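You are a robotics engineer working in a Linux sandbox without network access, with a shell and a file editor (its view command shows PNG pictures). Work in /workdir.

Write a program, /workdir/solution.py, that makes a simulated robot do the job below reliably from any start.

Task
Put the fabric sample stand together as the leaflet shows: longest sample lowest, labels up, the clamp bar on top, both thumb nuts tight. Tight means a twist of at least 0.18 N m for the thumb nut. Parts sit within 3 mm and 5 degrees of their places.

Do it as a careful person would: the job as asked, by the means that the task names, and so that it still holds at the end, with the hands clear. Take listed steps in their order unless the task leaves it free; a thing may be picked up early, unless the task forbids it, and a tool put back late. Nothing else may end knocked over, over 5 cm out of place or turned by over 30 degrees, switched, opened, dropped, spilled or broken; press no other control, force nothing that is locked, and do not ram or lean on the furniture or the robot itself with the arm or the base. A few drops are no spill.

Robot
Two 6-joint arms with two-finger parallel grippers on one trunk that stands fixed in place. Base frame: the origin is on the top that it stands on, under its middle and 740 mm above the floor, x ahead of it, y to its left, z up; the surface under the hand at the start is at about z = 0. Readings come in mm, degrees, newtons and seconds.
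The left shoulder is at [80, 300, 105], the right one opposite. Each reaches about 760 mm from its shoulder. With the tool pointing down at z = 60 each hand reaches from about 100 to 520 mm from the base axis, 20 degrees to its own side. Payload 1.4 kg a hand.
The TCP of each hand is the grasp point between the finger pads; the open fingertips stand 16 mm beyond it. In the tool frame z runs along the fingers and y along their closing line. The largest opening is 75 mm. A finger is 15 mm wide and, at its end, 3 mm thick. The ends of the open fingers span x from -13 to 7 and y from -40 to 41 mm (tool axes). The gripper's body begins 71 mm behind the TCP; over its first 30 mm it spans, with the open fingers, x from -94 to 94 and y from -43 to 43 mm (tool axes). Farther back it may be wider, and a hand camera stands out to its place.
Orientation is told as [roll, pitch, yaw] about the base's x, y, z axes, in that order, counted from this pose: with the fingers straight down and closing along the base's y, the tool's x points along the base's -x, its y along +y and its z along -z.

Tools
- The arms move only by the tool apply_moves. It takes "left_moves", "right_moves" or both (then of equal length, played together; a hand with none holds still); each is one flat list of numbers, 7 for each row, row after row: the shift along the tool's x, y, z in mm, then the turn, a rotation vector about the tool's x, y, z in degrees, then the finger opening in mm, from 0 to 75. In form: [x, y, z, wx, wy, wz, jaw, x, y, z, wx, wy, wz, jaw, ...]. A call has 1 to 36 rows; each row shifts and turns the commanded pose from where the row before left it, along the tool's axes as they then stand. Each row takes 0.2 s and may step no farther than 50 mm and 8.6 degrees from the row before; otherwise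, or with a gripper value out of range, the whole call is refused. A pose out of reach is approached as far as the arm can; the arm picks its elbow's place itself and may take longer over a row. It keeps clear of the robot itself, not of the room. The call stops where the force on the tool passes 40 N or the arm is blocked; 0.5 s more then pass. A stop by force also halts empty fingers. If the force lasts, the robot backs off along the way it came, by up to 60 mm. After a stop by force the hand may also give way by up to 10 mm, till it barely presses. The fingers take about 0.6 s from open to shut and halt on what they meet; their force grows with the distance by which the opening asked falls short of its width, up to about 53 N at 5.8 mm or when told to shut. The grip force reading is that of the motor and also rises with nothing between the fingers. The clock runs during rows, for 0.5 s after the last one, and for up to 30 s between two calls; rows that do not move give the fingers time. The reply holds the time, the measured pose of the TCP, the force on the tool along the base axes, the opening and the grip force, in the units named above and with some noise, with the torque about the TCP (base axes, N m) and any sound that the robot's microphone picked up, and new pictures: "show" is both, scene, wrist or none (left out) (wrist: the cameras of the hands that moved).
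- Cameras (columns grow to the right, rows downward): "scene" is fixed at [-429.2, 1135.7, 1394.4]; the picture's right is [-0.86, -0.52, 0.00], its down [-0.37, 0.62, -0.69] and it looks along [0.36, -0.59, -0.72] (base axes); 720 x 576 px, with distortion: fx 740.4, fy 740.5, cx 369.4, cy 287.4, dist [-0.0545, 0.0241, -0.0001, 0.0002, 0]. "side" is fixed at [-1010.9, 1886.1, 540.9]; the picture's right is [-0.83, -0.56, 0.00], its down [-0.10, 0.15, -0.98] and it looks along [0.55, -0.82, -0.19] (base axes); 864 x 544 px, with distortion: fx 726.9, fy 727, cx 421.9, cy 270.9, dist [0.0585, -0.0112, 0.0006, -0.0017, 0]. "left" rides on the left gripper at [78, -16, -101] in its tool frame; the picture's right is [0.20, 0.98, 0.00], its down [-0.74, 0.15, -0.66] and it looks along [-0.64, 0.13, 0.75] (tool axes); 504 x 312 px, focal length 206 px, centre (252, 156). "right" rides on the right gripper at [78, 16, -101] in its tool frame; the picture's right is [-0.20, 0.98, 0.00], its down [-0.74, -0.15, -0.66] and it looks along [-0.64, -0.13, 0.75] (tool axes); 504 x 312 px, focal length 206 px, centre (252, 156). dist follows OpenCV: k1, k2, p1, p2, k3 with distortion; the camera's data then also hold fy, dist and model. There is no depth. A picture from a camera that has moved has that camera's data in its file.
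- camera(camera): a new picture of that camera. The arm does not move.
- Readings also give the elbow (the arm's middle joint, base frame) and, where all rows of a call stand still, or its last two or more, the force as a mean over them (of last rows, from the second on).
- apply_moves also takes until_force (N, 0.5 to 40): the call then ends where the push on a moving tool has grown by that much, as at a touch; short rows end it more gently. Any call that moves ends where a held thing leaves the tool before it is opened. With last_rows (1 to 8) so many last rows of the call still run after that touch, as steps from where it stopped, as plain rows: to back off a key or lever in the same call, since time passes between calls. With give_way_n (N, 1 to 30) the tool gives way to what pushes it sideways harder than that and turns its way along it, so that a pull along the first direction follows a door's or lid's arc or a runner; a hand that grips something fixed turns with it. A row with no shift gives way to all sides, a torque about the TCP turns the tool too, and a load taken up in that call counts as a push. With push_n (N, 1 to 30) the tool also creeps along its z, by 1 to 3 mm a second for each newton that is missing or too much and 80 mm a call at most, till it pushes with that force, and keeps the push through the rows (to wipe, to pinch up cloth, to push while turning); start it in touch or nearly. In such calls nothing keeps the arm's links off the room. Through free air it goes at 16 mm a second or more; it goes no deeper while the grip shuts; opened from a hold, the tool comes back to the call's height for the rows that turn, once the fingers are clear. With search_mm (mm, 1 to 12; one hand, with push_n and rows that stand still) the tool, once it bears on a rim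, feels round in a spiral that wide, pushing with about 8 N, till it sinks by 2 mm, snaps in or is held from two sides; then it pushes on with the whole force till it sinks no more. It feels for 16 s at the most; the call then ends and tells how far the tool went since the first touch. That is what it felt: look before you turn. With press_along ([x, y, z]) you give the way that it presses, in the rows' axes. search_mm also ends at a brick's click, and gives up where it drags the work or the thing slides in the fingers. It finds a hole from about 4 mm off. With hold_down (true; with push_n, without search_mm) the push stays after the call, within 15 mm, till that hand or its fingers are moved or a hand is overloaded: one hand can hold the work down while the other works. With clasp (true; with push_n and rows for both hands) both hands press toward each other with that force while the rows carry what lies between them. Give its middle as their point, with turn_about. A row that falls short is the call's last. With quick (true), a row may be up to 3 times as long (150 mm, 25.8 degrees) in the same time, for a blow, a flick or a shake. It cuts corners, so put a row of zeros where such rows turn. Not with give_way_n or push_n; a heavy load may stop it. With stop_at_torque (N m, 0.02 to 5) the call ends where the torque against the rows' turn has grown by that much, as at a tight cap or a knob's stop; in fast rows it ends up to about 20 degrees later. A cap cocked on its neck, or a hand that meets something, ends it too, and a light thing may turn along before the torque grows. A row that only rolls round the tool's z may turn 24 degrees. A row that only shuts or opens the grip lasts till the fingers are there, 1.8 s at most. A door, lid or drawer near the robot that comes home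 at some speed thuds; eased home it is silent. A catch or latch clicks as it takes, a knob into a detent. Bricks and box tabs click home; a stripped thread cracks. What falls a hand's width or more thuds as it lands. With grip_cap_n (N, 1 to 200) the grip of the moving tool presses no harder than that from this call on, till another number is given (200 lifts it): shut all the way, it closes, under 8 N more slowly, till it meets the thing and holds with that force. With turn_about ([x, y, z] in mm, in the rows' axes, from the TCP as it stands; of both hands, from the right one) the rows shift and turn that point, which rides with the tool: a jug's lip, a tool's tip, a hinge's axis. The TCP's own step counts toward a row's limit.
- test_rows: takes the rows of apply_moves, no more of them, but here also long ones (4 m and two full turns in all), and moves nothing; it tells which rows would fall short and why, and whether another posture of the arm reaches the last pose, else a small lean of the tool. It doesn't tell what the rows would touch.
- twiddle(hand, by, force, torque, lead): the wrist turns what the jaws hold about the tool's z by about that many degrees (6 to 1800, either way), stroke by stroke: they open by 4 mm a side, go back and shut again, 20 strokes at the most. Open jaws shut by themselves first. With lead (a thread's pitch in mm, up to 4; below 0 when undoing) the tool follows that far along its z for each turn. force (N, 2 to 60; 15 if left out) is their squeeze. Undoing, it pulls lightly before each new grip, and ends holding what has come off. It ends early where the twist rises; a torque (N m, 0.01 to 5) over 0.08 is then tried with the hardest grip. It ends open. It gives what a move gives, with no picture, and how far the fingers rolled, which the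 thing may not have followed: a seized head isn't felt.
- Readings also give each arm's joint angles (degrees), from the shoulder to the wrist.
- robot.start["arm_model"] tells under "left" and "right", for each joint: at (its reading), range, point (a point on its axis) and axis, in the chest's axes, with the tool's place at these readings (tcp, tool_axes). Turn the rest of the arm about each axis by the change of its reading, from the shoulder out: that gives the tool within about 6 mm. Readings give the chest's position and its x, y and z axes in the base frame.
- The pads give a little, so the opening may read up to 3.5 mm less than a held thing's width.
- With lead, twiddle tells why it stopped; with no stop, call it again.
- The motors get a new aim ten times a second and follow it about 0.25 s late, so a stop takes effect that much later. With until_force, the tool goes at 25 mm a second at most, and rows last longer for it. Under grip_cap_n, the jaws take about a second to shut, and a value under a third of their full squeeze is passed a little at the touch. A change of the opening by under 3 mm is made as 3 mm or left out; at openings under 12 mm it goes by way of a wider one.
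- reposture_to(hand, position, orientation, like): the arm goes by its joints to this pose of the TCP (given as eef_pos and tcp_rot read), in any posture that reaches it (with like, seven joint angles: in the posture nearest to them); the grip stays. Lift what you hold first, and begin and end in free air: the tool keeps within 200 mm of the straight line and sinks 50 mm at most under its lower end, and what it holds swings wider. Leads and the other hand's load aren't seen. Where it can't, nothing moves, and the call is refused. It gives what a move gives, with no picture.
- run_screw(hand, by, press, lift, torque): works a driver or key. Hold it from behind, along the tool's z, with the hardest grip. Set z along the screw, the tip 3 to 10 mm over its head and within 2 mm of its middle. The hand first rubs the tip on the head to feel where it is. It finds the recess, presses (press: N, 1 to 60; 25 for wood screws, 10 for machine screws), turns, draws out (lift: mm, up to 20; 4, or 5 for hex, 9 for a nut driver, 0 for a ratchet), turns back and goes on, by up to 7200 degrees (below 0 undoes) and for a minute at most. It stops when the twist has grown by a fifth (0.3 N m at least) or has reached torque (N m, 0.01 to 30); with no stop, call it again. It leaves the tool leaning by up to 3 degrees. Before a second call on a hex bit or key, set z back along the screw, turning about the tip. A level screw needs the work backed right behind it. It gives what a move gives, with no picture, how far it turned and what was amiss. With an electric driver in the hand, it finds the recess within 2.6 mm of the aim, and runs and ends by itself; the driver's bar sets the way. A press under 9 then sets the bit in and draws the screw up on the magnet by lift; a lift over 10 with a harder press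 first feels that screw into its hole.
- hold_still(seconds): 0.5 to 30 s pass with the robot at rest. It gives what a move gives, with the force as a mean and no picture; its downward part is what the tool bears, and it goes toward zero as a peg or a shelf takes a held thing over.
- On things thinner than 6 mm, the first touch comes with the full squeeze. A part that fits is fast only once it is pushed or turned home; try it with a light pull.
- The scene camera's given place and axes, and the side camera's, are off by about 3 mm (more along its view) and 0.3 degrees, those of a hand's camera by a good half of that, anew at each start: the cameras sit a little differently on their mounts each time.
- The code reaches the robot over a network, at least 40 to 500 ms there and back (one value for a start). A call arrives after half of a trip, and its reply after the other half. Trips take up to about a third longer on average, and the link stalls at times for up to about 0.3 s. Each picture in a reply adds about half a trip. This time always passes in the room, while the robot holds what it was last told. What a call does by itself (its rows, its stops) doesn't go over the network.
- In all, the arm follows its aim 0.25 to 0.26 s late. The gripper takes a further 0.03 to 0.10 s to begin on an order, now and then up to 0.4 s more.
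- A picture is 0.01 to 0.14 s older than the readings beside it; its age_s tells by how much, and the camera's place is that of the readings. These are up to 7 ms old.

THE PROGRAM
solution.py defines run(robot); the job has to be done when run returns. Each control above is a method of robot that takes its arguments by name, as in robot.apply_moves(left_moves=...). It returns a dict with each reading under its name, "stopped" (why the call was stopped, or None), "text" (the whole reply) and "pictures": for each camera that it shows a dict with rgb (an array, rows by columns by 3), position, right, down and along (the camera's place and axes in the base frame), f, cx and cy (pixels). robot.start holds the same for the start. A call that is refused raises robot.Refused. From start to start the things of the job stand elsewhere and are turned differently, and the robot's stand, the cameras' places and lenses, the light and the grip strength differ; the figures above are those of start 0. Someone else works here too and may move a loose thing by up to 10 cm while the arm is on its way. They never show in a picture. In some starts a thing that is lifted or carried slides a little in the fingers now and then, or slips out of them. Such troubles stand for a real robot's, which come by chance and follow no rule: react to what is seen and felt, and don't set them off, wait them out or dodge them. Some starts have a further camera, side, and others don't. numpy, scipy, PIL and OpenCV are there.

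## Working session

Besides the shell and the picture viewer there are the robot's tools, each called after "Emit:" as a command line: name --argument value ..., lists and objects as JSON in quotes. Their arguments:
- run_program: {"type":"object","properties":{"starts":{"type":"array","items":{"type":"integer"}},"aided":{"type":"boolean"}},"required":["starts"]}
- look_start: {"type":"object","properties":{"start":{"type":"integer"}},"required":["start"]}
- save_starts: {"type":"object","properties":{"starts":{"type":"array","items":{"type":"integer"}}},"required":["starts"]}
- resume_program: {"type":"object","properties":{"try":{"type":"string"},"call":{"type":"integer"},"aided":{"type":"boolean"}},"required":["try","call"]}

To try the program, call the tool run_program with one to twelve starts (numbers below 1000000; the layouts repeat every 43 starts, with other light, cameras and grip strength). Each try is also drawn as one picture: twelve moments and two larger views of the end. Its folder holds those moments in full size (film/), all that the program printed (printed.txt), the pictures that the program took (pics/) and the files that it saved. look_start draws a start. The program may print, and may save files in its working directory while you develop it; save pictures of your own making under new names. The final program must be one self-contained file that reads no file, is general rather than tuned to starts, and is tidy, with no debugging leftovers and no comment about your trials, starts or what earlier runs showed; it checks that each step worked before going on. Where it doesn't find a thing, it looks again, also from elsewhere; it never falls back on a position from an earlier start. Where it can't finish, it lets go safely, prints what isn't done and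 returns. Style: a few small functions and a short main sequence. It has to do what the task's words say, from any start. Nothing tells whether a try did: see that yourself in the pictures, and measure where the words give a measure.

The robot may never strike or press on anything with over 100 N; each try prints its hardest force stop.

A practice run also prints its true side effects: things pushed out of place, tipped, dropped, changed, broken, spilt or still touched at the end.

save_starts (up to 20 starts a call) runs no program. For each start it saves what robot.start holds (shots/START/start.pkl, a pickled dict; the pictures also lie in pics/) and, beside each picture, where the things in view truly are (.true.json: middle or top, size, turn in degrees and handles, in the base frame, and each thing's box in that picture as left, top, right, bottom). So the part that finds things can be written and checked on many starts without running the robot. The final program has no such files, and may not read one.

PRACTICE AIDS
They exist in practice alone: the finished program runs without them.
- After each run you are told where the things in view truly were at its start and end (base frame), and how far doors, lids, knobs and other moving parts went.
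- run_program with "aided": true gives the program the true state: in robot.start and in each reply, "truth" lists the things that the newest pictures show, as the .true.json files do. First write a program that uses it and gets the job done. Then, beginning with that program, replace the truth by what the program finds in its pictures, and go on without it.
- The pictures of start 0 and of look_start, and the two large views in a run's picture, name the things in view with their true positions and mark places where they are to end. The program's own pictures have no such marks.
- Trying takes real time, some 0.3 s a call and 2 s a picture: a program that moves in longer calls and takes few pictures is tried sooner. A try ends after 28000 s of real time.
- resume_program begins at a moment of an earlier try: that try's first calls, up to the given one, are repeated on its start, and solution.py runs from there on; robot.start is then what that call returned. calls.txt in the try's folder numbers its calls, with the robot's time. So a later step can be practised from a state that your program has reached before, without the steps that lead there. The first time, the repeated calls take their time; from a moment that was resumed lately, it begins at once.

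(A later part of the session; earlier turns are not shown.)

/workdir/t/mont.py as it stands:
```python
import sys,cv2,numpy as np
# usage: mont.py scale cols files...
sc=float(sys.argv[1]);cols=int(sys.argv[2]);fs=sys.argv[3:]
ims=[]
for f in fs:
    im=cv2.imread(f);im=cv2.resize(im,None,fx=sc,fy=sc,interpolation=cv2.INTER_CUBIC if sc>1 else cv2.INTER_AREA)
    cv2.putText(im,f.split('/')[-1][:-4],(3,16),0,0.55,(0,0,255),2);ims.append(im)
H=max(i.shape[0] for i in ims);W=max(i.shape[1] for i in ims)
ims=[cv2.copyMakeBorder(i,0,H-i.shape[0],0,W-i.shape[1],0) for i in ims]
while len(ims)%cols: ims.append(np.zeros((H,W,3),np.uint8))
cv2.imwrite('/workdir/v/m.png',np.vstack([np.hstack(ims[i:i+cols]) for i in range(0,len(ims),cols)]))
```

```bash
cd /workdir; cat src/d_map.py src/f_arm.py
```

```text
# ---------------------------------------------------------------- the map

JOINT_ERROR = np.array([0.6, 0.7, 1.0, 2.5, 2.0, 3.0])
JOINT_DRIFT = np.array([0.08, 0.08, 0.12, 0.12, 0.12, 0.12])
BACKLASH = np.array([0.135, 0.04, 0.02, 0.03, 0.12, 0.13])
STAND_ERROR = np.array([3.0, 3.0, 4.0, 0.4, 0.7, 0.2])
BACKLASH_ERROR = np.array([0.05, 0.02, 0.02, 0.03, 0.06, 0.06])
MOUNT_ERROR = np.array([2.0, 2.0, 2.0, 0.3, 0.3, 0.3])
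SCENE_ERROR = np.array([4.0, 4.0, 4.0, 0.3, 0.3, 0.3])
SCALE_ERROR = np.full(6, 0.6)
REST_JOINTS = np.array([0.0, 25.0, 73.5, 81.5, 0.0, 0.0])
GRIP_ERROR = np.array([1.3, 0.8, 1.0, 0.7, 0.7, 1.5])
SLIP_ERROR = np.array([4.0, 0.5, 2.0, 1.0, 4.0, 1.0])
FIND_ERROR = np.array([8.0, 8.0, 12.0, 3.0, 3.0, 4.0])
FALL_ERROR = np.array([12.0, 12.0, 12.0, 8.0, 8.0, 6.0])


class World:
    """A Kalman filter over the places of the parts and the errors of arms and cameras."""

    def __init__(self, start):
        self.parts = kit()
        self.foot = self.parts[0]
        self.mounts = {side: inv(read_pose(start, side)) @ camera_frame(start["pictures"][side]) for side in BASES}
        self.postures = {side: inverse(side, read_pose(start, side)) for side in BASES}
        self.last_joints, self.parked = dict(self.postures), dict.fromkeys(BASES, FOLDED)
        self.bench = self.leaflet = None
        arm_error = np.r_[JOINT_ERROR, JOINT_DRIFT, SCALE_ERROR, BACKLASH_ERROR, STAND_ERROR, MOUNT_ERROR]
        spreads = [arm_error, arm_error, SCENE_ERROR] + [np.full(6, 0.01)] * len(self.parts)
        ends = np.cumsum([len(spread) for spread in spreads])
        slots = [slice(end - len(spread), end) for end, spread in zip(ends, spreads)]
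        self.slots = dict(zip(("left", "right", "scene"), slots))
        for part, slot in zip(self.parts, slots[3:]):
            part.slot = slot
        self.state, self.covariance = np.zeros(ends[-1]), np.diag(np.concatenate(spreads)**2)

    def frame(self, part):
        state = self.state[part.slot]
        frame = pose(state[:3], rot(state[3:] * [1, 1, 0]) @ rot(state[3:] * UP))
        return self.frame(self.foot) @ frame if part.where == "stand" else frame

    def height(self, part):
        return self.state[part.slot][2]

    def place(self, part, frame, where="table", spread=15.0):
        """Forget what was known of the part's place and start afresh; only a fallen part may lie raised or askew."""
        if where == "stand":
            frame, part.fallen = inv(self.frame(self.foot)) @ frame, False
        tilt = np.cross(UP, frame[:3, 2]) * part.fallen
        tilt *= np.degrees(np.arcsin(norm(tilt))) / (norm(tilt) + 1e-9)
        height = frame[2, 3] if part.fallen or where == "stand" else 0.0
        self.state[part.slot] = *frame[:2, 3], height, *tilt[:2], heading((rot(-tilt) @ frame[:3, :3])[:, 0])
        self.covariance[part.slot], self.covariance[:, part.slot] = 0, 0
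        loose = [20, 8, 8] if part.fallen else [0.01] * 3
        self.covariance[part.slot, part.slot] = np.diag([spread, spread, *loose, min(spread / 2, 10)])**2
        part.where = where

    def on(self, *places):
        return [part for part in self.parts if part.where in places]

    @property
    def top(self):
        """The uppermost flat part of the stand."""
        return [self.foot, *(part for part in self.on("stand") if part.kind != "nut")][-1]

    def blockers(self, but):
        """The sizes and frames of the things that may hide this part."""
        return [(part.size, self.frame(part)) for part in self.on("table", "stand")
                if part is not but and (but.where != "stand" or self.height(part) > self.height(but))]

    def joint_error(self, side, readings, slack, errors=None):
        """How far the links stand from their motors; slack runs from -1 to 1 through the gears' play."""
        offset, drift, scale, backlash = (self.state[self.slots[side]] if errors is None else errors)[:24].reshape(4, 6)
        return offset + drift + scale * (readings - REST_JOINTS) / 100 - (BACKLASH + backlash) * slack

    def stand(self, side, errors=None):
        """The shift and tilt of an arm's base; the readings are zeroed so that they hold at rest."""
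        errors, base = self.state[self.slots[side]] if errors is None else errors, pose((*BASES[side], 0))
        read, true = forward(side, [REST_JOINTS, REST_JOINTS + errors[:6]])[:, :3, 3]
        return pose(read - true) @ nudged(base, errors[24:30]) @ inv(base)

    def camera(self, view, errors):
        if view.name not in BASES:
            return nudged(camera_frame(view.picture), errors)
        joints = view.readings + self.joint_error(view.name, view.readings, view.slack, errors)
        tool = self.stand(view.name, errors) @ forward(view.name, joints)
        return tool @ nudged(self.mounts[view.name], errors[30:])

    def aim_view(self, view):
        errors = self.state[self.slots[view.name]]
        view.camera = self.camera(view, errors)
        if view.name in BASES:
            view.tool = view.camera @ inv(nudged(self.mounts[view.name], errors[30:]))

    def age(self, side, joints):
        """Let the part of an arm's error that hangs on its posture fade with the way it has gone."""
        keep = np.exp(-0.05 - norm(joints - self.last_joints[side]) / 60)
        drift = np.arange(6, 12) + self.slots[side].start
        self.state[drift] *= keep
        self.covariance[drift] *= keep
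        self.covariance[:, drift] *= keep
        self.covariance[drift, drift] += (1 - keep**2) * JOINT_DRIFT**2
        self.last_joints[side] = joints

    def rows(self, view, part, points, pull):
        """How the pixels of these points of the part answer to the state."""
        rows = np.zeros((len(points), len(self.state)))
        rows[:, self.slots[view.name]] = -twist_rows(points, pull, view.camera[:3, 3]) @ view.by_errors
        rows[:, part.slot] = twist_rows(points, pull, self.frame(part)[:3, 3])
        if part.where == "stand":
            foot = self.frame(self.foot)
            rows[:, part.slot] = rows[:, part.slot] @ np.kron(np.eye(2), foot[:3, :3])
            rows[:, self.foot.slot] = twist_rows(points, pull, foot[:3, 3])
        return rows

    def spot_rows(self, view, part, spots):
        """How the pixels of these spots, given in the part's frame, answer to the state."""
        points = apply(self.frame(part), spots).repeat(2, axis=0)
        return self.rows(view, part, points, view.pull(points, np.tile(np.eye(2), (len(spots), 1))))

    def doubt(self, view, part):
        """By how many pixels the part may stand off its expected place in the view."""
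        rows = self.spot_rows(view, part, spots_in_view(view, part, self.frame(part)))
        return np.sqrt((rows @ self.covariance * rows).sum() / 4)

    def sight(self, view, part, frame):
        """Take in that the part shows at frame; if the map can't explain that, the part has been moved."""
        spots = spots_in_view(view, part, frame)
        for _ in range(3):
            rows = self.spot_rows(view, part, spots)
            misfit = (view.project(apply(frame, spots))[0] - view.project(apply(self.frame(part), spots))[0]).ravel()
            weights = inv(rows @ self.covariance @ rows.T + 3.0**2 * np.eye(8))
            if part.where == "table" and misfit @ weights @ misfit < 25:
                gain = self.covariance @ rows.T @ weights
                self.state += gain @ misfit
                self.covariance -= gain @ rows @ self.covariance
                break
            self.place(part, frame, spread=60.0)
        self.aim_view(view)

    def absorb(self, view, parts):
        """Fit the state to the edges of these parts in the view."""
        prior, information = self.state.copy(), inv(self.covariance)
        widest = 2.5 * max(self.doubt(view, part) for part in parts)
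        for radius in [wide for wide in (16, 12, 8) if wide < widest] + [6, 4, 3, 2, 2]:
            total, push = information.copy(), information @ (prior - self.state)
            for part in parts:
                points, pull, misfit, weight = measure(view, part, self.frame(part), self.blockers(part), radius)
                rows = self.rows(view, part, points, pull)
                far = np.maximum(1.0, norm(points - view.camera[:3, 3], axis=1) / 280)
                weighted = rows.T * weight / (max(1.0, radius / 2) * far)**2
                total, push = total + weighted @ rows, push + weighted @ misfit
            self.state += np.linalg.solve(total, push)
            self.aim_view(view)
        self.covariance = inv(total)

    def confirm(self, view, parts):
        """Fit the state to those of the parts that the view shows where the map has them, and return these."""
        while parts:
            before = self.state.copy(), self.covariance.copy()
            self.absorb(view, parts)
            kept = [part for part in parts if shown(view, part, self.frame(part), self.blockers(part))]
            if kept == parts:
                break
            self.state, self.covariance = before
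            self.aim_view(view)
            parts = kept
        return parts

    def in_view(self, view):
        """The parts on the table and on top of the stack that should show well, the best marked first."""
        parts = self.on("table") + [self.top] * (self.foot.where == "table")
        ranges = {part: norm(self.frame(part)[:3, 3] - view.camera[:3, 3]) for part in parts}
        near = [part for part in ranges if view.name == "scene" or ranges[part] < 520]
        return [part for part in sorted(near, key=lambda part: (part.kind != "sample", ranges[part]))
                if len(visible_edges(view, part, self.frame(part), self.blockers(part))[0]) > 12]

    def view(self, name, picture, opening=0.0, slack=0.0):
        """The picture with the best known place of its camera and with the gripper masked."""
        view = View(name, picture)
        if name in BASES:
            view.readings, view.slack = inverse(name, view.camera @ inv(self.mounts[name])), slack
            view.camera = self.mounts[name]
            finger = FINGER + [0, opening / 2, 0]
            for hull in (finger, finger * [1, -1, 1], PALM):
                view.cover(hull)
            self.age(name, view.readings)
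        view.by_errors = sensitivity(lambda errors: self.camera(view, errors), self.state[self.slots[name]])
        self.aim_view(view)
        return view


def spots_in_view(view, part, frame):
    """Four spots around the part's face, in its frame, spread over as much of it as the picture holds."""
    rim = part.outline()[0] + UP * part.size[2]
    seen = view.shows(apply(frame, rim))
    rim = rim[seen] if seen.sum() > 3 else rim
    return rim[(np.arange(1, 8, 2) * len(rim)) // 8]


def fit_frame(view, part, frame, pivot, spread, radii, blockers=(), holes=True):
    """The part's frame that suits its edges and holes in the view; spread tells how far off it may be about pivot."""
    axes, origin, moved = np.kron(np.eye(2), pivot[:3, :3]), pivot[:3, 3], np.zeros(6)
    information = axes @ np.diag(spread**-2.0) @ axes.T
    for radius in radii:
        points, pull, misfit, weight = measure(view, part, frame, blockers, radius, holes)
        rows = twist_rows(points, pull, origin)
        weighted = rows.T * weight / max(1.0, radius / 2)**2
        change = np.linalg.solve(information + weighted @ rows, weighted @ misfit - information @ moved)
        frame, moved = nudged(pose(origin), change) @ pose(-origin) @ frame, moved + change
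    return frame
# ---------------------------------------------------------------- the arms

DEAD_BAND = np.array([0.25, 0.9, 0.65, 0.8, 0.75, 0.75])
SOFTNESS = np.array([0.041, 0.041, 0.041, 0.16, 0.16, 0.16])


class Arm:
    """One arm, driven in joint space with a lead that makes up for the friction in its joints."""

    def __init__(self, robot, world, side):
        self.robot, self.world, self.side = robot, world, side
        self.reply = robot.start
        self.restart()
        self.way, self.slack, self.trim = np.zeros((3, 6))
        self.jaw, self.margin = 75.0, 0
        self.part = self.hold = None

    def sensed(self, name):
        return self.reply[f"{self.side}_{name}"]

    @property
    def readings(self):
        return inverse(self.side, read_pose(self.reply, self.side))

    @property
    def joints(self):
        """Where the links truly stand."""
        return self.readings + self.world.joint_error(self.side, self.readings, self.slack)

    @property
    def tool(self):
        return self.world.stand(self.side) @ forward(self.side, self.joints)

    @property
    def load(self):
        """The frame of the part in the hand."""
        return self.tool @ self.hold

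    def solve(self, poses):
        return inverse(self.side, inv(self.world.stand(self.side)) @ poses)

    def spaced(self, aims, step):
        """Joint values that lead from the command through the aims in rows that the robot accepts."""
        path = [self.aim]
        for aim in aims:
            for count in range(1, 200):
                joints = np.linspace(path[-1], aim, count + 1)
                poses = forward(self.side, joints)
                rows = inv(poses[:-1]) @ poses[1:]
                if norm(rows[:, :3, 3], axis=1).max() <= step and norm(rotvec(rows[:, :3, :3]), axis=1).max() <= 8.4:
                    break
            path += list(joints[1:])
        return np.array(path[1:])

    def kept_clear(self, aims):
        """The aims, pushed aside where the robot would refuse them as too near to its own body."""
        body, hand = trunk() + limbs(self.side, self.world.postures), hand_balls(max(self.jaw, self.sensed("width")))
        pushes = np.array([pose(2 * unit(angle)) for angle in range(0, 360, 45)])
        for _ in range(4 + self.margin):
            near = np.flatnonzero(clearance(arm_balls(self.side, aims, hand), body) < self.margin)
            if len(near):
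                options = inverse(self.side, pushes[:, None] @ forward(self.side, aims[near]))
                best = clearance(arm_balls(self.side, options, hand), body).argmax(0)
                aims[near] = options[best, range(len(near))]
        return aims

    def row_to(self, aim):
        """The row that takes the command to these joints, rounded as the robot rounds it."""
        change = inv(self.command) @ forward(self.side, aim)
        shift, turn = change[:3, 3].round(1), rotvec(change[:3, :3]).round(2)
        self.aim, self.command = aim, self.command @ pose(shift, rot(turn))
        return [*shift.tolist(), *turn.tolist(), float(self.jaw)]

    def restart(self):
        self.aim, self.command = self.readings, read_pose(self.reply, self.side)

    def play(self, aims, step=45.0, rest=1):
        """Send the command through these joint values."""
        aims = self.spaced(np.clip([*aims, *[aims[-1]] * rest], -JOINT_ENDS, JOINT_ENDS), step)
        aims = self.spaced(self.kept_clear(aims), step + 3)
        for stretch in np.array_split(aims, -(-len(aims) // 36)):
            rows = [number for aim in stretch for number in self.row_to(aim)]
            self.reply = self.robot.apply_moves(**{self.side + "_moves": rows})
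            self.world.postures[self.side] = self.readings
            if self.reply["stopped"] or "out of reach" in self.reply["text"]:
                self.restart()
                self.margin += 6 * ("would meet" in self.reply["text"])
                raise Trouble(f"the {self.side} arm was stopped")

    def sync(self):
        """Make sure of the commanded pose; the hand has to be in free air."""
        self.restart()
        self.margin = 0
        self.reply = self.robot.reposture_to(hand=self.side, position=self.sensed("eef_pos"),
                                             orientation=self.sensed("tcp_rot"))

    def move(self, path, **options):
        """Bring the links through these angles."""
        aims, passed = [], [self.readings]
        for before, after in zip([self.joints, *path], path):
            self.way = np.where(abs(after - before) * LEVERS > 0.3, np.sign(after - before), self.way)
            passed.append(after - self.world.joint_error(self.side, after, self.way))
            aims.append(passed[-1] + self.way * DEAD_BAND + self.trim)
        self.play(aims, **options)
        self.track(passed[:-1])

    def track(self, passed):
        """Follow the play in the gears along the readings passed."""
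        for change in np.diff([*passed, self.readings], axis=0):
            self.slack = np.clip(self.slack + change / BACKLASH.max(), -1, 1)

    def travel(self, goal):
        """Go to these joint values by a free route."""
        carried = hand_balls(self.jaw if self.part is None else self.part.size[1])
        if self.part:
            carried = np.r_[carried, placed(self.hold, part_balls(self.part))]
        path = route(self.world, self.side, self.joints, goal, carried)
        if path is None:
            raise Trouble(f"the {self.side} arm has no free way")
        self.trim[:] = 0
        self.move(path, rest=3)

    def above(self, target, height):
        return lifted(self.side, self.solve(target), height)

    def rise(self, height):
        self.move([lifted(self.side, self.joints, height * share) for share in (0.3, 0.6, 1)], step=15)

    def line(self, target, spacing=25.0, **options):
        """Move the tool straight to the target."""
        start = self.tool
        twist = twist_between(start, target)
        count = int(max(norm(twist[:3]) / spacing, norm(twist[3:]) / 8)) + 1
        self.move(self.solve(np.array([nudged(start, twist * (k + 1) / count) for k in range(count)])), **options)

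    def hover(self, target, rise=10.0):
        """Come to the target from above, each joint always from the same side, and learn from what is missed."""
        goal, above = self.solve(target), self.above(target, rise)
        way = np.where(abs(goal - above) * LEVERS > 4, np.sign(goal - above), 1)
        back = above - way * np.maximum(0, 4 / LEVERS - way * (goal - above))
        self.move([above, back, back, (back + goal) / 2, goal])
        self.trim += (0.5 - 0.2 * SHOULDER) * np.clip(goal - self.joints, -1.5, 1.5)

    def dip(self, depth):
        """Lower the tool by the shoulder alone, which leaves its place over the stand as it is."""
        start = self.readings
        lever = norm(self.tool[:2, 3] - BASES[self.side]) - SHOULDER_OUT
        self.play([start + self.trim + SHOULDER * (np.degrees(depth / lever) + DEAD_BAND)], step=5)
        self.track([start])

    def pressing(self, target, force):
        """Joints that make the tool press down with this force where it is held at the target."""
        joints = self.solve(target)
        return joints - force * SOFTNESS * sensitivity(lambda joints: forward(self.side, joints), joints)[2]

    def grip(self, jaw):
        self.jaw = jaw
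        self.play([self.aim], rest=2)

    def grips(self, part):
        return abs(self.sensed("width") - part.size[1] + 1.2) < 2.5

    def look(self):
        picture = self.robot.camera(camera=self.side)["pictures"][self.side]
        return self.world.view(self.side, picture, self.sensed("width"), self.slack)
```

```bash
cd /workdir; cat src/e_plan.py
```

```text
# ---------------------------------------------------------------- room to move

ROOM, CRUISE = 30.0, 140.0
BASE_SIZE = (92, 230, 64)
LEAFLET_TILT, LEAFLET_SIZE = 29.0, (420.0, 303.0)
FINGER_BALLS = np.array([[-10, 1.5, 14, 2], [5, 1.5, 14, 2], [-10, 4, 2, 5], [2, 4, 2, 5], [-14, 8, -18, 9],
                         [0, 8, -18, 9], [-22, 14, -45, 15], [-2, 14, -45, 15], [-48, 16, -55, 17],
                         [-78, 18, -64, 15]], float)
BODY_BALLS = np.array([[x, y, -86, 15] for x in (-78, -45, -12) for y in (-48, -16, 16, 48)]
                      + [[78, y, -101, 20] for y in (-16, 16)]
                      + [[35, 0, -105, 15], [-44, 0, -130, 38], [-44, 0, -175, 42]], float)
TABLE_SIZE, WALL_BEHIND, WALL_RIGHT = (860.0, 1200.0), 415.0, 595.0
WHOLE_HAND = np.array([[0, 0, -25, 52], [-44, 0, -100, 70], [65, 0, -101, 36], [-44, 0, -175, 45]], float)
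POLE_BALLS = np.array([[0, 0, 0, 64], [0, 0, 35, 60], [0, 0, 85, 42], [-160, 0, 600, 40], [-165, 0, 680, 45]]
                      + [[-0.37 * rise, 0, 110 + rise, 30] for rise in range(0, 460, 40)]
                      + [[-100, y, 660, 55] for y in (-45, 0, 45)], float)


def placed(frames, balls):
    """Balls (x, y, z, radius) carried by frames."""
    middles = apply(frames, balls[:, :3])
    return np.concatenate([middles, np.broadcast_to(balls[:, 3:], middles.shape[:-1] + (1,))], -1)


def part_balls(part):
    rim = part.outline(step=14)[0]
    points = np.r_[rim * (1 - part.size[2] / np.array(part.size)), rim[:len(rim) // 2] * [1, 0, 0]]
    return np.c_[points + UP * part.size[2] / 2, np.full(len(points), part.size[2] / 2)]


def hand_balls(jaw):
    finger = FINGER_BALLS + [0, jaw / 2, 0, 0]
    return np.r_[finger, finger * [1, -1, 1, 1], BODY_BALLS]


def link_balls(side, joints):
    """Balls over the elbow, the forearm and the wrist's motor."""
    points = arm_points(side, joints)
    shares = np.array([[0, 1, 0, 0], [0, 0.7, 0.3, 0], [0, 0.35, 0.65, 0], [0, 0, 1, 0]])
    forearm = points[..., 2, :] - points[..., 1, :]
    motor = points[..., 3, :] + 60 * forearm / norm(forearm, axis=-1, keepdims=True)
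    middles = np.concatenate([shares @ points, motor[..., None, :]], -2)
    radii = np.broadcast_to([[65.0], [65], [50], [42], [45]], middles.shape[:-1] + (1,))
    return np.concatenate([middles, radii], -1)


def arm_balls(side, joints, carried):
    return np.concatenate([placed(forward(side, joints), carried), link_balls(side, joints)], -2)


def whole_arm(side, joints):
    shoulder, elbow = arm_points(side, joints)[:2]
    return np.r_[np.linspace([*shoulder, 56], [*elbow, 38], 7), arm_balls(side, joints, WHOLE_HAND)]


def box(size, frame):
    """An obstacle: the frame of its middle, its half sizes, and a radius that rounds it."""
    return frame @ pose(UP * size[2] / 2), np.array(size) / 2, 0.0


def table(sunk=0.0):
    return box((4000, 4000, 200), pose((0, 0, -200 - sunk)))


def balls_as_obstacles(balls):
    return [(pose(ball[:3]), np.zeros(3), ball[3]) for ball in balls]


def board(leaflet):
    """The size and frame of the leaflet's board, from the frame of its lower edge."""
    return (4, *LEAFLET_SIZE), leaflet @ pose(turn=rot((0, LEAFLET_TILT, 0)))


def trunk():
    return balls_as_obstacles(POLE_BALLS + [0, 0, 0, 9]) + [box(BASE_SIZE, pose((*base, 0))) for base in BASES.values()]


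def limbs(side, postures):
    """What an arm can meet of itself and of the other arm."""
    own_shoulder = [[*BASES[side], 100, 80], [*BASES[side], 170, 45]]
    return balls_as_obstacles(np.r_[own_shoulder, whole_arm(OTHER[side], postures[OTHER[side]])])


def fixtures(world):
    """The robot's trunk and, once they are known, the walls, the posts and the leaflet."""
    things = trunk()
    if world.bench is not None:
        things += [box((200, 4000, 2000), world.bench @ pose((WALL_BEHIND + 100, 0, -100))),
                   box((4000, 200, 2000), world.bench @ pose((0, -WALL_RIGHT - 100, -100)))]
        things += [box((7, 7, z), world.frame(world.foot) @ pose((x, y, 0))) for x, y, z in POSTS]
    if world.leaflet is not None:
        things += [box(*board(world.leaflet)), box((190, LEAFLET_SIZE[0], 4), world.leaflet @ pose((93, 0, 0)))]
    return things


def obstacles(world, side=None, but=(), postures=None):
    """What the arm on this side has to keep clear of, with the other arm parked or as postures has it."""
    things = fixtures(world) + (limbs(side, postures or world.parked) if side else [])
    return things + [box(part.size, world.frame(part)) for part in world.on("table", "stand") if part not in but]


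def clearance(balls, things):
    """The least gap between each set of balls and the obstacles, up to ROOM."""
    middles, gap = balls[..., :3].reshape(-1, 3), np.full(balls[..., 0].size, np.inf)
    for frame, half, radius in things:
        reach = np.abs(frame[:3, :3]) @ half + radius + balls[..., 3].max() + ROOM
        near = np.flatnonzero(np.abs(middles[:, 0] - frame[0, 3]) < reach[0])
        near = near[(np.abs(middles[near, 1:] - frame[1:3, 3]) < reach[1:]).all(1)]
        beyond = np.abs((middles[near] - frame[:3, 3]) @ frame[:3, :3]) - half
        gap[near] = np.minimum(gap[near], norm(np.maximum(beyond, 0), axis=1) + np.minimum(beyond.max(1), 0) - radius)
    return np.minimum((gap.reshape(balls.shape[:-1]) - balls[..., 3]).min(-1), ROOM)


def parking(world, side):
    """Joints that hold an idle arm folded and swung as far outward as the walls allow."""
    options = FOLDED + np.sign(BASES[side][1]) * np.outer(range(50, -1, -10), SWING)
    return options[clearance(placed(forward(side, options), WHOLE_HAND), fixtures(world)).argmax()]


def strain(joints):
    """A cost that grows toward the ends of the joints' ranges and with a straight elbow."""
    margin = np.minimum(joints - JOINT_LOW, JOINT_HIGH - joints)
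    cost = (np.maximum(0, 1 - margin / [15, 15, 40, 10, 15, 15])**2).sum(-1) + (joints[..., 5] / 200)**2
    return np.where(margin.min(-1) < 0, np.inf, cost)


def rate(side, tools, jaw=None, things=(), rise=20.0):
    """The cost of coming down to these tool poses; endless where one is out of reach or blocked."""
    joints = inverse(side, tools)
    cost = strain(joints) + strain(inverse(side, raised(tools, rise))) / 2
    within = np.isfinite(cost)
    if things and within.any():
        gap = clearance(arm_balls(side, joints[within], hand_balls(jaw)), things)
        cost[within] += np.where(gap < 1, np.inf, 3 * np.maximum(0, 1 - gap / 12)**2)
    return cost


def crowding(world, side, tools, jaw):
    """A cost for poses near the robot's own body, which it keeps clear of by the readings of its motors."""
    joints = inverse(side, inv(world.stand(side)) @ tools)
    balls = arm_balls(side, joints - world.joint_error(side, joints, 0), hand_balls(jaw))
    gap = clearance(balls, trunk() + limbs(side, world.parked))
    return np.where(gap < -3, np.inf, 2 * np.maximum(0, 1 - gap / 15)**2)


def lifted(side, joints, height):
    """Joints with the tool that much higher: straight up as far as is easy, the rest by the shoulder."""
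    tool = forward(side, joints)
    rises = np.linspace(0, height, 9)
    straight = inverse(side, np.array([raised(tool, rise) for rise in rises]))
    best = np.argmin(strain(straight) - rises / 60)
    lever = norm(tool[:2, 3] - BASES[side]) - SHOULDER_OUT
    return (straight[best] if best else joints) - SHOULDER * np.degrees((height - rises[best]) / lever)


def detours(side, leave, arrive):
    """Lists of joint values to pass between these two: none, or ones with the hand drawn in and held high."""
    yield []
    for reach, (height, lean) in product((200, 290, 380), ((160, 12), (230, 30))):
        hub = inverse(side, tool_pose((*(BASES[side] + [reach, 0]), height), 0, lean))
        first, second = (np.r_[end[0], hub[1:5], end[5]] for end in (leave, arrive))
        yield from ([(first + second) / 2], [first, second], [first, first * (1 - ROLL), second * (1 - ROLL), second])


def route(world, side, start, goal, carried):
    """Joint values that lead from start to goal with the most room, or None."""
    things = obstacles(world, side, postures=world.postures) + [table()]
    leaves, arrives = ([lifted(side, end, max(0, CRUISE - forward(side, end)[2, 3])), end] for end in (start, goal))
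    for leave, arrive in product(leaves, arrives):
        paths, costs = [[goal]] + [[leave, *between, arrive, goal] for between in detours(side, leave, arrive)], []
        for path in paths:
            joints = np.concatenate([np.linspace(here, there, int(norm((there - here) * LEVERS) / 20) + 2)
                                     for here, there in zip([start, *path], path)])
            gap = clearance(arm_balls(side, joints, carried), things)
            if gap.min() >= min(gap[0], gap[-1]) - 1 and (gap < ROOM).sum() < 8:
                return path
            blocked, squeeze = gap.min() < min(3, gap[0] - 2, gap[-1] - 2), 1 - gap / ROOM
            costs.append(np.inf if blocked else (1 + 20 * squeeze**2 + 200 * squeeze**5).sum())
        if np.isfinite(min(costs)):
            return paths[np.argmin(costs)]
    return None


# ---------------------------------------------------------------- grasps and plans

LEANS = (-16, -8, 0, 8, 15, 20, 24, 28, 33, 38)


@dataclass
class Plan:
    """Which arm takes a part how, and whether it mounts it, lays it down, drags it or turns it over."""
    cost: float
    action: str
    side: str
    grasp: np.ndarray
    target: np.ndarray


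def grasps(part):
    """Tool poses in the part's frame, with their costs for carrying it and for mounting it."""
    if part.kind == "nut":
        yaws, leans = np.array(list(product(range(0, 360, 15), LEANS))).T
        tools = [tool_pose(unit(yaw) * lean / 20, yaw, lean) for yaw, lean in zip(yaws, leans)]
        return np.array(tools) @ TIP, 0 * leans, ((leans - 12) / 25)**2
    reach = part.size[0] / 2 - 12
    alongs = np.linspace(-reach, reach, int(reach / 6) + 1)
    yaws, alongs, leans = np.array(list(product((0, 180), alongs, LEANS))).T
    tools = [tool_pose((along, 0, 0), yaw, lean) for yaw, along, lean in zip(yaws, alongs, leans)]
    past_hole = alongs * np.cos(np.radians(yaws)) - part.holes[0, 0]
    mounting = (past_hole / 45)**2 + ((leans - 18) / 20)**2
    return np.array(tools) @ TIP, (alongs / 70)**2 + (leans / 60)**2, mounting


def seats(world, part):
    """The frames that are right for the part on the stand, in the foot's frame."""
    mounted = world.on("stand")
    if part.kind == "nut":
        post = POSTS[-1 - sum(other.kind == "nut" for other in mounted)]
        return np.array([planar(*post[:2], yaw, post[2] - NUT_LEAD_IN) for yaw in range(0, 360, 15)])
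    height = world.foot.size[2] + 0.6 + sum(other.size[2] for other in mounted)
    along = POSTS[1, 0] - part.holes[1, 0]
    return np.array([planar(along, 0, yaw, height) for yaw in ((0, 180) if part.kind == "bar" else (0,))])


def mounting_costs(world, part, side, tools):
    """For each grasp the cost of mounting the part with it, and the seat that suits it best."""
    frames = seats(world, part)
    things = obstacles(world, side, but=[part, world.foot] + world.on("stand"))
    seated = world.frame(world.foot) @ frames[:, None] @ tools
    over_posts = raised(seated, POSTS[0, 2] + 15 - frames[0, 2, 3])
    cost = 2 * rate(side, over_posts, rise=8)
    if part.kind != "nut":
        cost += rate(side, seated, part.opening, things, rise=0) / 2
    return cost.min(0), frames[cost.argmin(0)]


def free_spots(world, part):
    """Frames on the table where the part would lie clear of everything."""
    yaws = range(0, 360, 20) if part.kind != "nut" else (0,)
    spots = np.array([planar(*spot) for spot in product(range(140, 520, 25), range(-475, 500, 25), yaws)])
    corners = apply(spots, np.array(list(product((-0.5, 0.5), (-0.5, 0.5), (0,)))) * part.size)
    on_table = (np.abs(apply(inv(world.bench), corners)[..., :2]) < np.array(TABLE_SIZE) / 2 - 50).all((1, 2))
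    spots, things = spots[on_table & (corners[..., 0].min(-1) > 60)], obstacles(world, but=[part])
    if world.foot.where == "lost":
        things.append(box(np.add(world.foot.size, [150, 150, 0]), world.frame(world.foot)))
    spots = spots[clearance(placed(spots, np.array([[0, 0, 4, part.size[1] / 2]])), things) > 10]
    return spots[clearance(placed(spots, part_balls(part)), things) > 14]


def over_stand(world, start, goals):
    """Whether the straight ways from start to the goals lead over the stand."""
    start, goals = (frames[..., :3, 3] * [1, 1, 0] + UP for frames in (start, goals))
    return crosses_box(start, goals, world.foot.size, world.frame(world.foot), 10)


def transfers(world, part, tools, pick, mount):
    """Plans that lay the part on a free spot from which it can be mounted."""
    spots, things = free_spots(world, part), {side: obstacles(world, side, but=[part]) for side in BASES}

    def cheapest(costs, check_room):
        best = {side: np.argsort(costs[side])[:14] for side in BASES}
        totals = np.hstack([costs[side][best[side]] + rate(side, spots[:, None] @ tools[best[side]], part.opening,
                                                           things[side] if check_room else ()) for side in BASES])
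        choices = [(side, tools[index]) for side in BASES for index in best[side]]
        return totals.min(1), [choices[k] for k in totals.argmin(1)]

    if len(spots):
        spots = spots[np.argsort(cheapest(pick, False)[0] + np.minimum(cheapest(mount, False)[0], 20))[:250]]
        (laying, choices), taking = cheapest(pick, True), cheapest(mount, True)[0]
        costs = 2.5 + laying + np.minimum(taking, 20) + over_stand(world, world.frame(part), spots)
        for spot, cost, choice in zip(spots, costs, choices):
            yield Plan(cost, "lay", *choice, spot)


def pressings(world, part, side, spot, things):
    """Tool poses that press the shut fingers on a spot of the part's face, with their costs; a flat hand slides."""
    leans, rolls = np.array(list(product((15, 25, 35, 42, 54), (0, -90, 90, -105, 105)))).T
    hands = np.array([tool_pose((0, 0, 0), 0, lean) @ planar(-5 * (roll == 0), 0, roll) @ TIP
                      for lean, roll in zip(leans, rolls)])
    point = apply(world.frame(part), [spot + UP * part.size[2]])[0]
    tools = pose(point, rot(UP * heading(point[:2] - BASES[side]))) @ hands
    cost = rate(side, tools, 0, things, rise=0) + crowding(world, side, tools, 0) + reluctance(part, tools)
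    return tools, cost + leans / 100 + 8 * (leans > 45)


def drags(world, part):
    """Plans that draw a flat part toward an arm."""
    frame, balls, rim = world.frame(part), part_balls(part), part.outline(step=30)[0]
    for side, (inset, risk), edge in product(BASES, ((14, 0), (7, 1)), rim):
        things, spot = obstacles(world, side, but=[part]), edge * (1 - np.array([2, 2, 0]) * inset / part.size)
        tools, cost = pressings(world, part, side, spot, things + [table()])
        outward = apply(frame, [spot])[0, :2] - BASES[side]
        least_gap = min(8, clearance(placed(frame, balls), things) - 1)
        for veer in (0, -20, 20) if np.isfinite(cost.min()) else ():
            for way in np.arange(30, norm(outward) - 380, 30):
                shift = pose(-way * unit(heading(outward) + veer))
                if clearance(placed(shift @ frame, balls), things) < least_gap:
                    break
                total = cost + rate(side, shift @ tools, 0, things + [table()]) + risk + abs(veer) / 40
                yield Plan(9 + total.min() + (norm(outward) - way - 380) / 40, "drag", side,
                           inv(frame) @ tools[total.argmin()], shift @ frame)


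def freeings(world, part):
    """Plans that draw a flat part away from what leaves no room for a finger beside it."""
    frame, shifts = world.frame(part), np.array([pose(45 * unit(angle)) for angle in range(0, 360, 15)])
    balls, things = part_balls(part), obstacles(world, but=[part])
    gaps = clearance(placed(shifts @ frame, balls)[:, :, None], things)
    best = np.argmax(gaps.min(1) + gaps.mean(1))
    if clearance(placed(frame, balls), things) < min(24, gaps[best].min() - 3):
        for side, along, across in product(BASES, (0, -20, 20, -40, 40), (0, -12, 12)):
            things = obstacles(world, side, but=[part]) + [table()]
            tools, cost = pressings(world, part, side, np.array([along, across, 0]), things)
            cost += rate(side, shifts[best] @ tools, 0, things) + abs(along) / 30 + abs(across) / 30
            yield Plan(8 + cost.min(), "drag", side, inv(frame) @ tools[cost.argmin()], shifts[best] @ frame)


def turnings(world, nut):
    """Plans that grip a nut in any way that the room allows and set it down as nearly upright as the wrist can."""
    yaws, leans, cants = np.array(list(product(range(0, 360, 15), range(-42, 43, 14), (0, -12, 12, -24, 24)))).T
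    hands = np.array([tool_pose((0, 0, 0), yaw, lean) @ pose(turn=rot((cant, 0, 0))) @ raised(TIP, 3)
                      for yaw, lean, cant in zip(yaws, leans, cants)])
    frame, level, jaw = world.frame(nut), hands[cants == 0], nut.opening
    picks = pose(nut.middle(frame)) @ hands
    lays = raised(free_spots(world, nut)[::7, None], 14) @ level
    ahead, across, along = (nut.axis @ picks[:, :3, :3]).T
    upright = (np.outer(ahead, level[:, 2, 0]) + np.outer(along, level[:, 2, 2])) / np.hypot(ahead, along)[:, None]
    landing = np.interp(upright, np.cos(np.radians([115, 108, 90, 70, 55, 48, 20])), [99, 14, 10, 12, 99, 3, 0])
    for side in BASES:
        things = obstacles(world, side, [nut])
        pick = rate(side, picks, jaw, things + [table(5)]) + crowding(world, side, picks, jaw)
        pick += reluctance(nut, picks) + (across / 0.3)**4 + (cants / 30)**2
        lay = rate(side, lays, jaw, things + [table(5)]) + norm(lays[..., :2, 3] - [300, 0], axis=-1) / 200
        total = pick[:, None] + lay.min(0) + landing
        first, second = np.unravel_index(total.argmin(), total.shape)
        yield Plan(9 + total.min(), "turn", side, inv(frame) @ picks[first], lays[lay[:, second].argmin(), second])


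def reluctance(part, tools):
    """A cost for tool poses like those that have been tried on the part in vain."""
    return sum(2 * np.exp(-(norm(tools[:, :3, 3] - tried[:3, 3], axis=1) / 25)**2
                          - (norm(tools[:, :3, :3] - tried[:3, :3], axis=(1, 2)) / 0.6)**2) for tried in part.tried)


def vantage(world, nut, views, last_side):
    """An arm and a tool pose from which its camera has a free sight of the nut, unlike that of the views."""
    middle, options = nut.middle(world.frame(nut)), []
    yaws, leans, heights = np.array(list(product(range(0, 360, 15), (0, 15, 30, 40), (65, 110)))).T
    tools = np.array([tool_pose(middle + UP * height, yaw, lean) for yaw, lean, height in zip(yaws, leans, heights)])
    for side in BASES:
        eyes = (tools @ world.mounts[side])[:, :3, 3]
        cost = rate(side, tools, 75, obstacles(world, side), 0) + reluctance(nut, tools) + 3 * (side != last_side)
        cost += 8 * np.any([crosses_box(middle, eyes, *blocker) for blocker in world.blockers(nut)], axis=0)
        for view in views:
            cost += 8 * np.exp(-(wrap(heading(eyes - middle) - heading(view.camera[:3, 3] - middle)) / 50)**2)
        cost += ((leans - 25) / 20)**2 + heights / 25
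        options.append((cost.min(), side, tools[cost.argmin()]))
    cost, side, tool = min(options, key=lambda option: option[0])
    if np.isinf(cost):
        raise Trouble(f"neither arm can get near the {nut.name}")
    return side, tool


def picking_costs(world, part, tools):
    """For each arm the costs of these grasps; the fingers open less widely where only that leaves them room."""
    picks = world.frame(part) @ tools
    for leeway in (18.0, 9.0, 18.0):
        part.leeway, costs = leeway, {}
        for side in BASES:
            things = obstacles(world, side, [part]) + [table(12)]
            costs[side] = rate(side, raised(picks, 3 * part.fallen), part.opening, things) + 99 * (part.axis[2] < 0.9)
            costs[side] += reluctance(part, picks) + crowding(world, side, picks, part.size[1] + 18)
        if min(cost.min() for cost in costs.values()) < 99:
            break
    return costs


def plan_for(world, part):
    """The best plan that mounts the part or brings it nearer to that, or None."""
    tools, carrying, mounting = grasps(part)
    pick, plans, mount = picking_costs(world, part, tools), [], {}
    for side in BASES:
        cost, seat = mounting_costs(world, part, side, tools)
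        pick[side], mount[side] = pick[side] + carrying, carrying + cost + mounting
        total = pick[side] + cost + mounting
        plans.append(Plan(total.min(), "mount", side, tools[total.argmin()], seat[total.argmin()]))
    if min(plan.cost for plan in plans) > 3.5:
        plans += transfers(world, part, tools, pick, mount)
    if min(plan.cost for plan in plans) > 9:
        if part.kind == "nut":
            plans += turnings(world, part)
        elif world.height(part) < 24:
            plans += [*freeings(world, part), *drags(world, part)]
    best = min(plans, key=lambda plan: plan.cost)
    return best if best.cost < 99 else None
```

```bash
cd /workdir; cat src/g_find.py
```

```text
# ---------------------------------------------------------------- finding things

CELL = 3.0
CELLS = np.stack(np.meshgrid(np.arange(-150, 1000, CELL), np.arange(-850, 850, CELL), [0], indexing="ij"), -1)[:, :, 0]
CUBE = np.array(list(product((-1, 1), repeat=3)))


def hide_robot(world, view):
    """Mask the arms, the pole and the leaflet."""
    view.cover_balls(POLE_BALLS)
    for side, base in BASES.items():
        view.cover(CUBE * [40, 104, 4] + [*base, 4])
        if side != view.name:
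            view.cover_balls(np.r_[[[*base, 40, 50]], whole_arm(side, world.postures[side])])
    if world.leaflet is not None:
        frame, half, _ = box(*board(world.leaflet))
        view.cover(apply(frame, CUBE * half))


def top_view(world, view, height):
    """The view seen from above, in parts of the table's colour, and where that is known."""
    points = CELLS + UP * height
    rays = view.camera[:3, 3] - points
    known = view.shows(points) & (rays[..., 2] > 0.3 * norm(rays, axis=-1))
    if world.bench is not None:
        known &= (np.abs(apply(inv(world.bench), points)[..., :2]) < np.array(TABLE_SIZE) / 2 - 10).all(-1)
    else:
        known &= (points[..., 0] > 100) & (norm(points[..., :2] - [250, 0], axis=-1) < 450)
    colours = view.sample(view.project(points)[0])**(1 / GAMMA)
    return colours / table_colour(colours, known), known


def table_colour(colours, known):
    """The colour that the bare table has around each cell."""
    small, known = colours[::4, ::4], known[::4, ::4]
    if known.sum() < 30:
        return 1.0
    bright = small[known].sum(1) > np.percentile(small[known].sum(1), 30)
    table = np.median(small[known][bright], axis=0)
    for tolerance in (0.12, 0.06, 0.04):
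        bare = known * np.exp(-(norm(tint(small**GAMMA) - tint(table**GAMMA), axis=-1) / tolerance)**4)
        weight = cv2.GaussianBlur(bare, (0, 0), 7)[..., None]
        table = (cv2.GaussianBlur(small * bare[..., None], (0, 0), 7) + 0.01 * table) / (weight + 0.01)
    return cv2.resize(table, colours.shape[1::-1]) + 1e-3


def likeness(part, colours):
    """From 1 for the part's own colour down to 0."""
    own = tint(np.array(part.colour)**GAMMA)
    scale = 0.05 + (0.35 if part.kind == "nut" else 0.16) * norm(own)
    return 1 / (1 + (norm((tint(colours**GAMMA) - own) * [0.7, 1, 1], axis=-1) / scale)**4)


def candidates(world, view, part, base, blockers):
    """Frames at this height where the view has a patch of the part's colour and shape, the best first."""
    colours, known = top_view(world, view, base + (8.5 if part.kind == "nut" else part.size[2]))
    like = (likeness(part, cv2.GaussianBlur(colours, (0, 0), 0.8)) - 0.5) * known
    cells = 2 * np.argwhere(cv2.blur(like, (5, 5))[::2, ::2] > (0.0 if part.kind != "nut" else 0.01))
    cells = cells[cv2.blur(like, (31, 31))[tuple(cells.T)] != 0]
    for size, frame in blockers:
        if frame[2, 3] + size[2] > base + 7:
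            cells = cells[(np.abs(apply(inv(frame), CELLS[tuple(cells.T)])[:, :2]) > np.array(size[:2]) / 2 + 5).any(1)]
    rim, normals = part.outline(step=16)
    yaws = heading(world.frame(part)[:3, 0]) + (np.arange(-88, 90, 4) if part.kind != "nut" else np.zeros(1))
    scores = np.zeros((len(yaws), len(cells)), np.float32)
    for score, yaw in zip(scores, yaws):
        for sign, points in ((1, rim - 6 * normals), (-1, rim + 7 * normals)):
            steps = np.int32((apply(planar(0, 0, yaw), points)[:, :2] / CELL).round()) @ [like.shape[1], 1]
            score += sign * like.take(cells @ [like.shape[1], 1] + steps[:, None], mode="wrap").mean(0)
    best, places = scores.max(0), CELLS[tuple(cells.T)]
    for _ in range(4):
        if len(best) and best.max() > {"foot": 0.4, "nut": 0.6}.get(part.kind, 0.27):
            index = best.argmax()
            yield planar(*places[index, :2], yaws[scores[:, index].argmax()], base)
            best[norm(places - places[index], axis=1) < 30] = 0


def guesses(world, view, part, blockers):
    """Frames from which to start a fit; a fallen part may lie at any height and, last of all, askew."""
    if not part.fallen:
        yield from candidates(world, view, part, world.height(part) * (part.where == "stand"), blockers)
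        return
    for base in range(0, 100, 15):
        yield from candidates(world, view, part, base, blockers)
    for base in (15, 45, 75) if part.kind != "nut" else ():
        for frame in islice(candidates(world, view, part, base, blockers), 2):
            yield from (frame @ pose(turn=rot(tilt)) for tilt in ((0, 25, 0), (0, -25, 0), (35, 0, 0), (-35, 0, 0)))


def settle(view, part, frame, blockers):
    """The frame near this one that suits the part best: by its sides, then by its ends and marks, then by all."""
    spread, radii = (FALL_ERROR, (10, 8, 6, 4, 3)) if part.fallen else (FIND_ERROR, (6, 4, 3))
    frame = fit_frame(view, part, frame, frame, spread, radii, blockers, holes=False)
    if part.kind != "nut":
        turns = np.array([0, 180] if part.kind == "sample" and part.where != "stand" else [0])
        frames = frame @ np.array([planar(along, 0, turn) for along in np.arange(-60, 61, 1.5) for turn in turns])
        scores = agreement(view, part, frames, blockers).reshape(-1, len(turns))
        frame = frames[(cv2.blur(scores, (1, 3)) - turns / 900).argmax()]
    return fit_frame(view, part, frame, frame, spread, (4, 3, 2, 2), blockers)


def find(world, view, part, blockers):
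    """The frame at which the view shows the part, or None."""
    needed = 0.5 if part.kind == "foot" or part.faint else 1.4 if part.where == "stand" else 1.6
    best, most, eye = None, 0, view.camera[:3, 3]
    for guess in guesses(world, view, part, blockers):
        frame = settle(view, part, guess, blockers)
        count, share = support(view, part, frame, blockers)
        marks = 3 if part.kind == "nut" else agreement(view, part, frame[None], blockers)[0]
        behind = [2 * part.middle(frame) - eye]
        twin = any(size == part.size and crosses_box(eye, behind, size, other) for size, other in blockers)
        if share > 0.5 and count > 0.5 * len(part.outline()[0]) and marks > needed and not twin:
            if not part.fallen or part.kind == "nut" or share + marks / 10 > 1.2:
                return frame
            if share + marks / 10 > most:
                best, most = frame, share + marks / 10
    return best


def locate(world, view, part, confirmed):
    """Search the view for the part, or for the foot by the top of its stack; return whether it is now on the map."""
    if part.where == "stand":
        return False
    mark, stand = world.top if part is world.foot else part, [world.foot] + world.on("stand")
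    rivals = (world.on("table") if part.kind == "nut" else confirmed) + world.on("stand")
    frame = find(world, view, mark, [(other.size, world.frame(other)) for other in rivals
                                     if other not in (stand if part is world.foot else [part])])
    if frame is None:
        return False
    before = world.state.copy(), world.covariance.copy(), part.where
    world.sight(view, part, frame @ inv(world.frame(mark)) @ world.frame(part))
    if world.confirm(view, [mark]):
        return True
    world.state, world.covariance, part.where = before
    world.aim_view(view)
    return False


def observe(world, view):
    """Bring the map up to date with the view; return the parts that it shows."""
    hide_robot(world, view)
    confirmed = []
    for part in world.in_view(view):
        if part.kind != "nut" and world.doubt(view, part) > 5 and locate(world, view, part, confirmed):
            confirmed.append(part)
    scales = {part: view.picture["f"] / view.project(world.frame(part)[:3, 3])[1] for part in world.in_view(view)}
    sure = [part for part, scale in scales.items()
            if part not in confirmed and world.doubt(view, part) < (min(8 * scale, 12) if part.kind == "nut" else 12)]
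    confirmed += world.confirm(view, sure)
    for part in world.in_view(view) + world.on("lost"):
        if part not in confirmed and locate(world, view, part, confirmed):
            confirmed.append(part)
    for part in confirmed:
        for seat in world.frame(world.foot) @ seats(world, part) if part.fallen else ():
            if norm(twist_between(seat, world.frame(part))[:3]) < 3.5:
                world.place(part, seat, "stand", 1.0)
    return confirmed


def brass_within(view, brass, middles, axis):
    """How much more brass than not the view has within the outlines of nuts with these middles and this axis."""
    rays = middles - view.camera[:3, 3]
    ranges = norm(rays, axis=-1)
    rays /= ranges[:, None]
    across = np.cross(axis, rays)
    sine = norm(across, axis=-1, keepdims=True) + 1e-9
    steps, (radius, half_height) = np.linspace(-0.95, 0.95, 20), NUT_CORE
    reach = half_height * sine + radius * np.abs(rays @ axis)[:, None] * np.sqrt(1 - steps**2)
    chords = middles[:, None] + radius * steps[:, None] * (across / sine)[:, None]
    points = chords[:, :, None] + (reach[..., None] * steps)[..., None] * np.cross(rays, across / sine)[:, None, None]
    return (view.sample(view.project(points)[0], brass).mean(2) * reach).mean(1) * (180 / ranges)**2


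def attitude(views, middle):
    """The middle of a nut that stands or lies about there and the direction of its closed top, or None."""
    brasses = [np.clip(-10 * tint(view.image)[..., 2] - 3.3, -1, 1) * (view.free > 9000) for view in views]
    axes = np.array([UP] + [unit(angle) for angle in range(0, 180, 10)])
    shifts = np.array(list(product(range(-2, 3), repeat=3)))

    def scores(step, axis):
        return np.array([brass_within(*pair, middle + step * shifts, axis) for pair in zip(views, brasses)])

    for step in (8, 4, 2, 1, 0.5):
        middle = middle + step * shifts[scores(step, UP).sum(0).argmax()]
    fits = np.array([scores(0.8, axis).max(1).mean() + 0.7 * axis[2] for axis in axes])
    axis, closed = axes[fits.argmax()], 0.0
    face = 2 * shifts[shifts[:, 2] == 0] @ np.linalg.svd(axis[None])[2][::-1]
    for view in views:
        facing = axis @ (view.camera[:3, 3] - middle) / norm(view.camera[:3, 3] - middle)
        light = view.sample(view.project(middle + np.sign(facing) * axis * NUT_CORE[1] + face)[0]).sum(-1)
        closed += facing**3 * np.clip(light.min() / (np.median(light) + 1e-6) - 0.45, -0.3, 0.3)
    return (middle, axis if closed >= 0 else -axis) if fits.max() > 5 else None


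def leaflet_scores(views, frames):
    """For frames of the leaflet's lower edge: how clearly the views show a bright board there."""
    width, height = LEAFLET_SIZE
    rim, normals = Part("board", "board", (width, height, 0), None).outline(step=30)
    upright = pose(turn=rot((0, LEAFLET_TILT, 0)) @ [[0, 0, 1], [1, 0, 0], [0, 1, 0]]) @ pose((0, height / 2, 0))
    points, scores = apply(frames @ upright, np.r_[rim - 5 * normals, rim + 5 * normals]), 0
    for view in views:
        inside, outside = np.split(view.sample(view.project(points)[0]).sum(-1) + 0.01, 2, axis=1)
        seen = np.logical_and(*np.split(view.shows(points), 2, axis=1))
        scores += (np.clip(np.log(inside / outside) / 0.3, -0.5, 1) * seen).sum(1)
    return scores


def find_leaflet(world, views):
    """The frame of the lower edge of the leaflet, which stands behind the foot, or None."""
    best = world.bench @ pose((210, 0, 0))
    for steps, counts in (((8, 8, 3), (5, 16, 5)), ((2, 2, 0.7), (4, 4, 4))):
        grid = product(*(step * np.arange(-count, count + 1) for step, count in zip(steps, counts)))
        frames = best @ np.array([planar(*entry) for entry in grid])
        scores = leaflet_scores(views, frames)
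        best = frames[scores.argmax()]
    return best if scores.max() > 45 else None
```

```bash
cd /workdir; P=runs/036_start477/pics; python3 t/mont.py 1.0 3 $P/061_right.png $P/063_right.png $P/068_right.png $P/072_right.png $P/075_right.png $P/077_right.png $P/079_right.png $P/084_right.png $P/094_left.png $P/100_right.png $P/103_right.png $P/105_right.png
```

```text
(no output)
```

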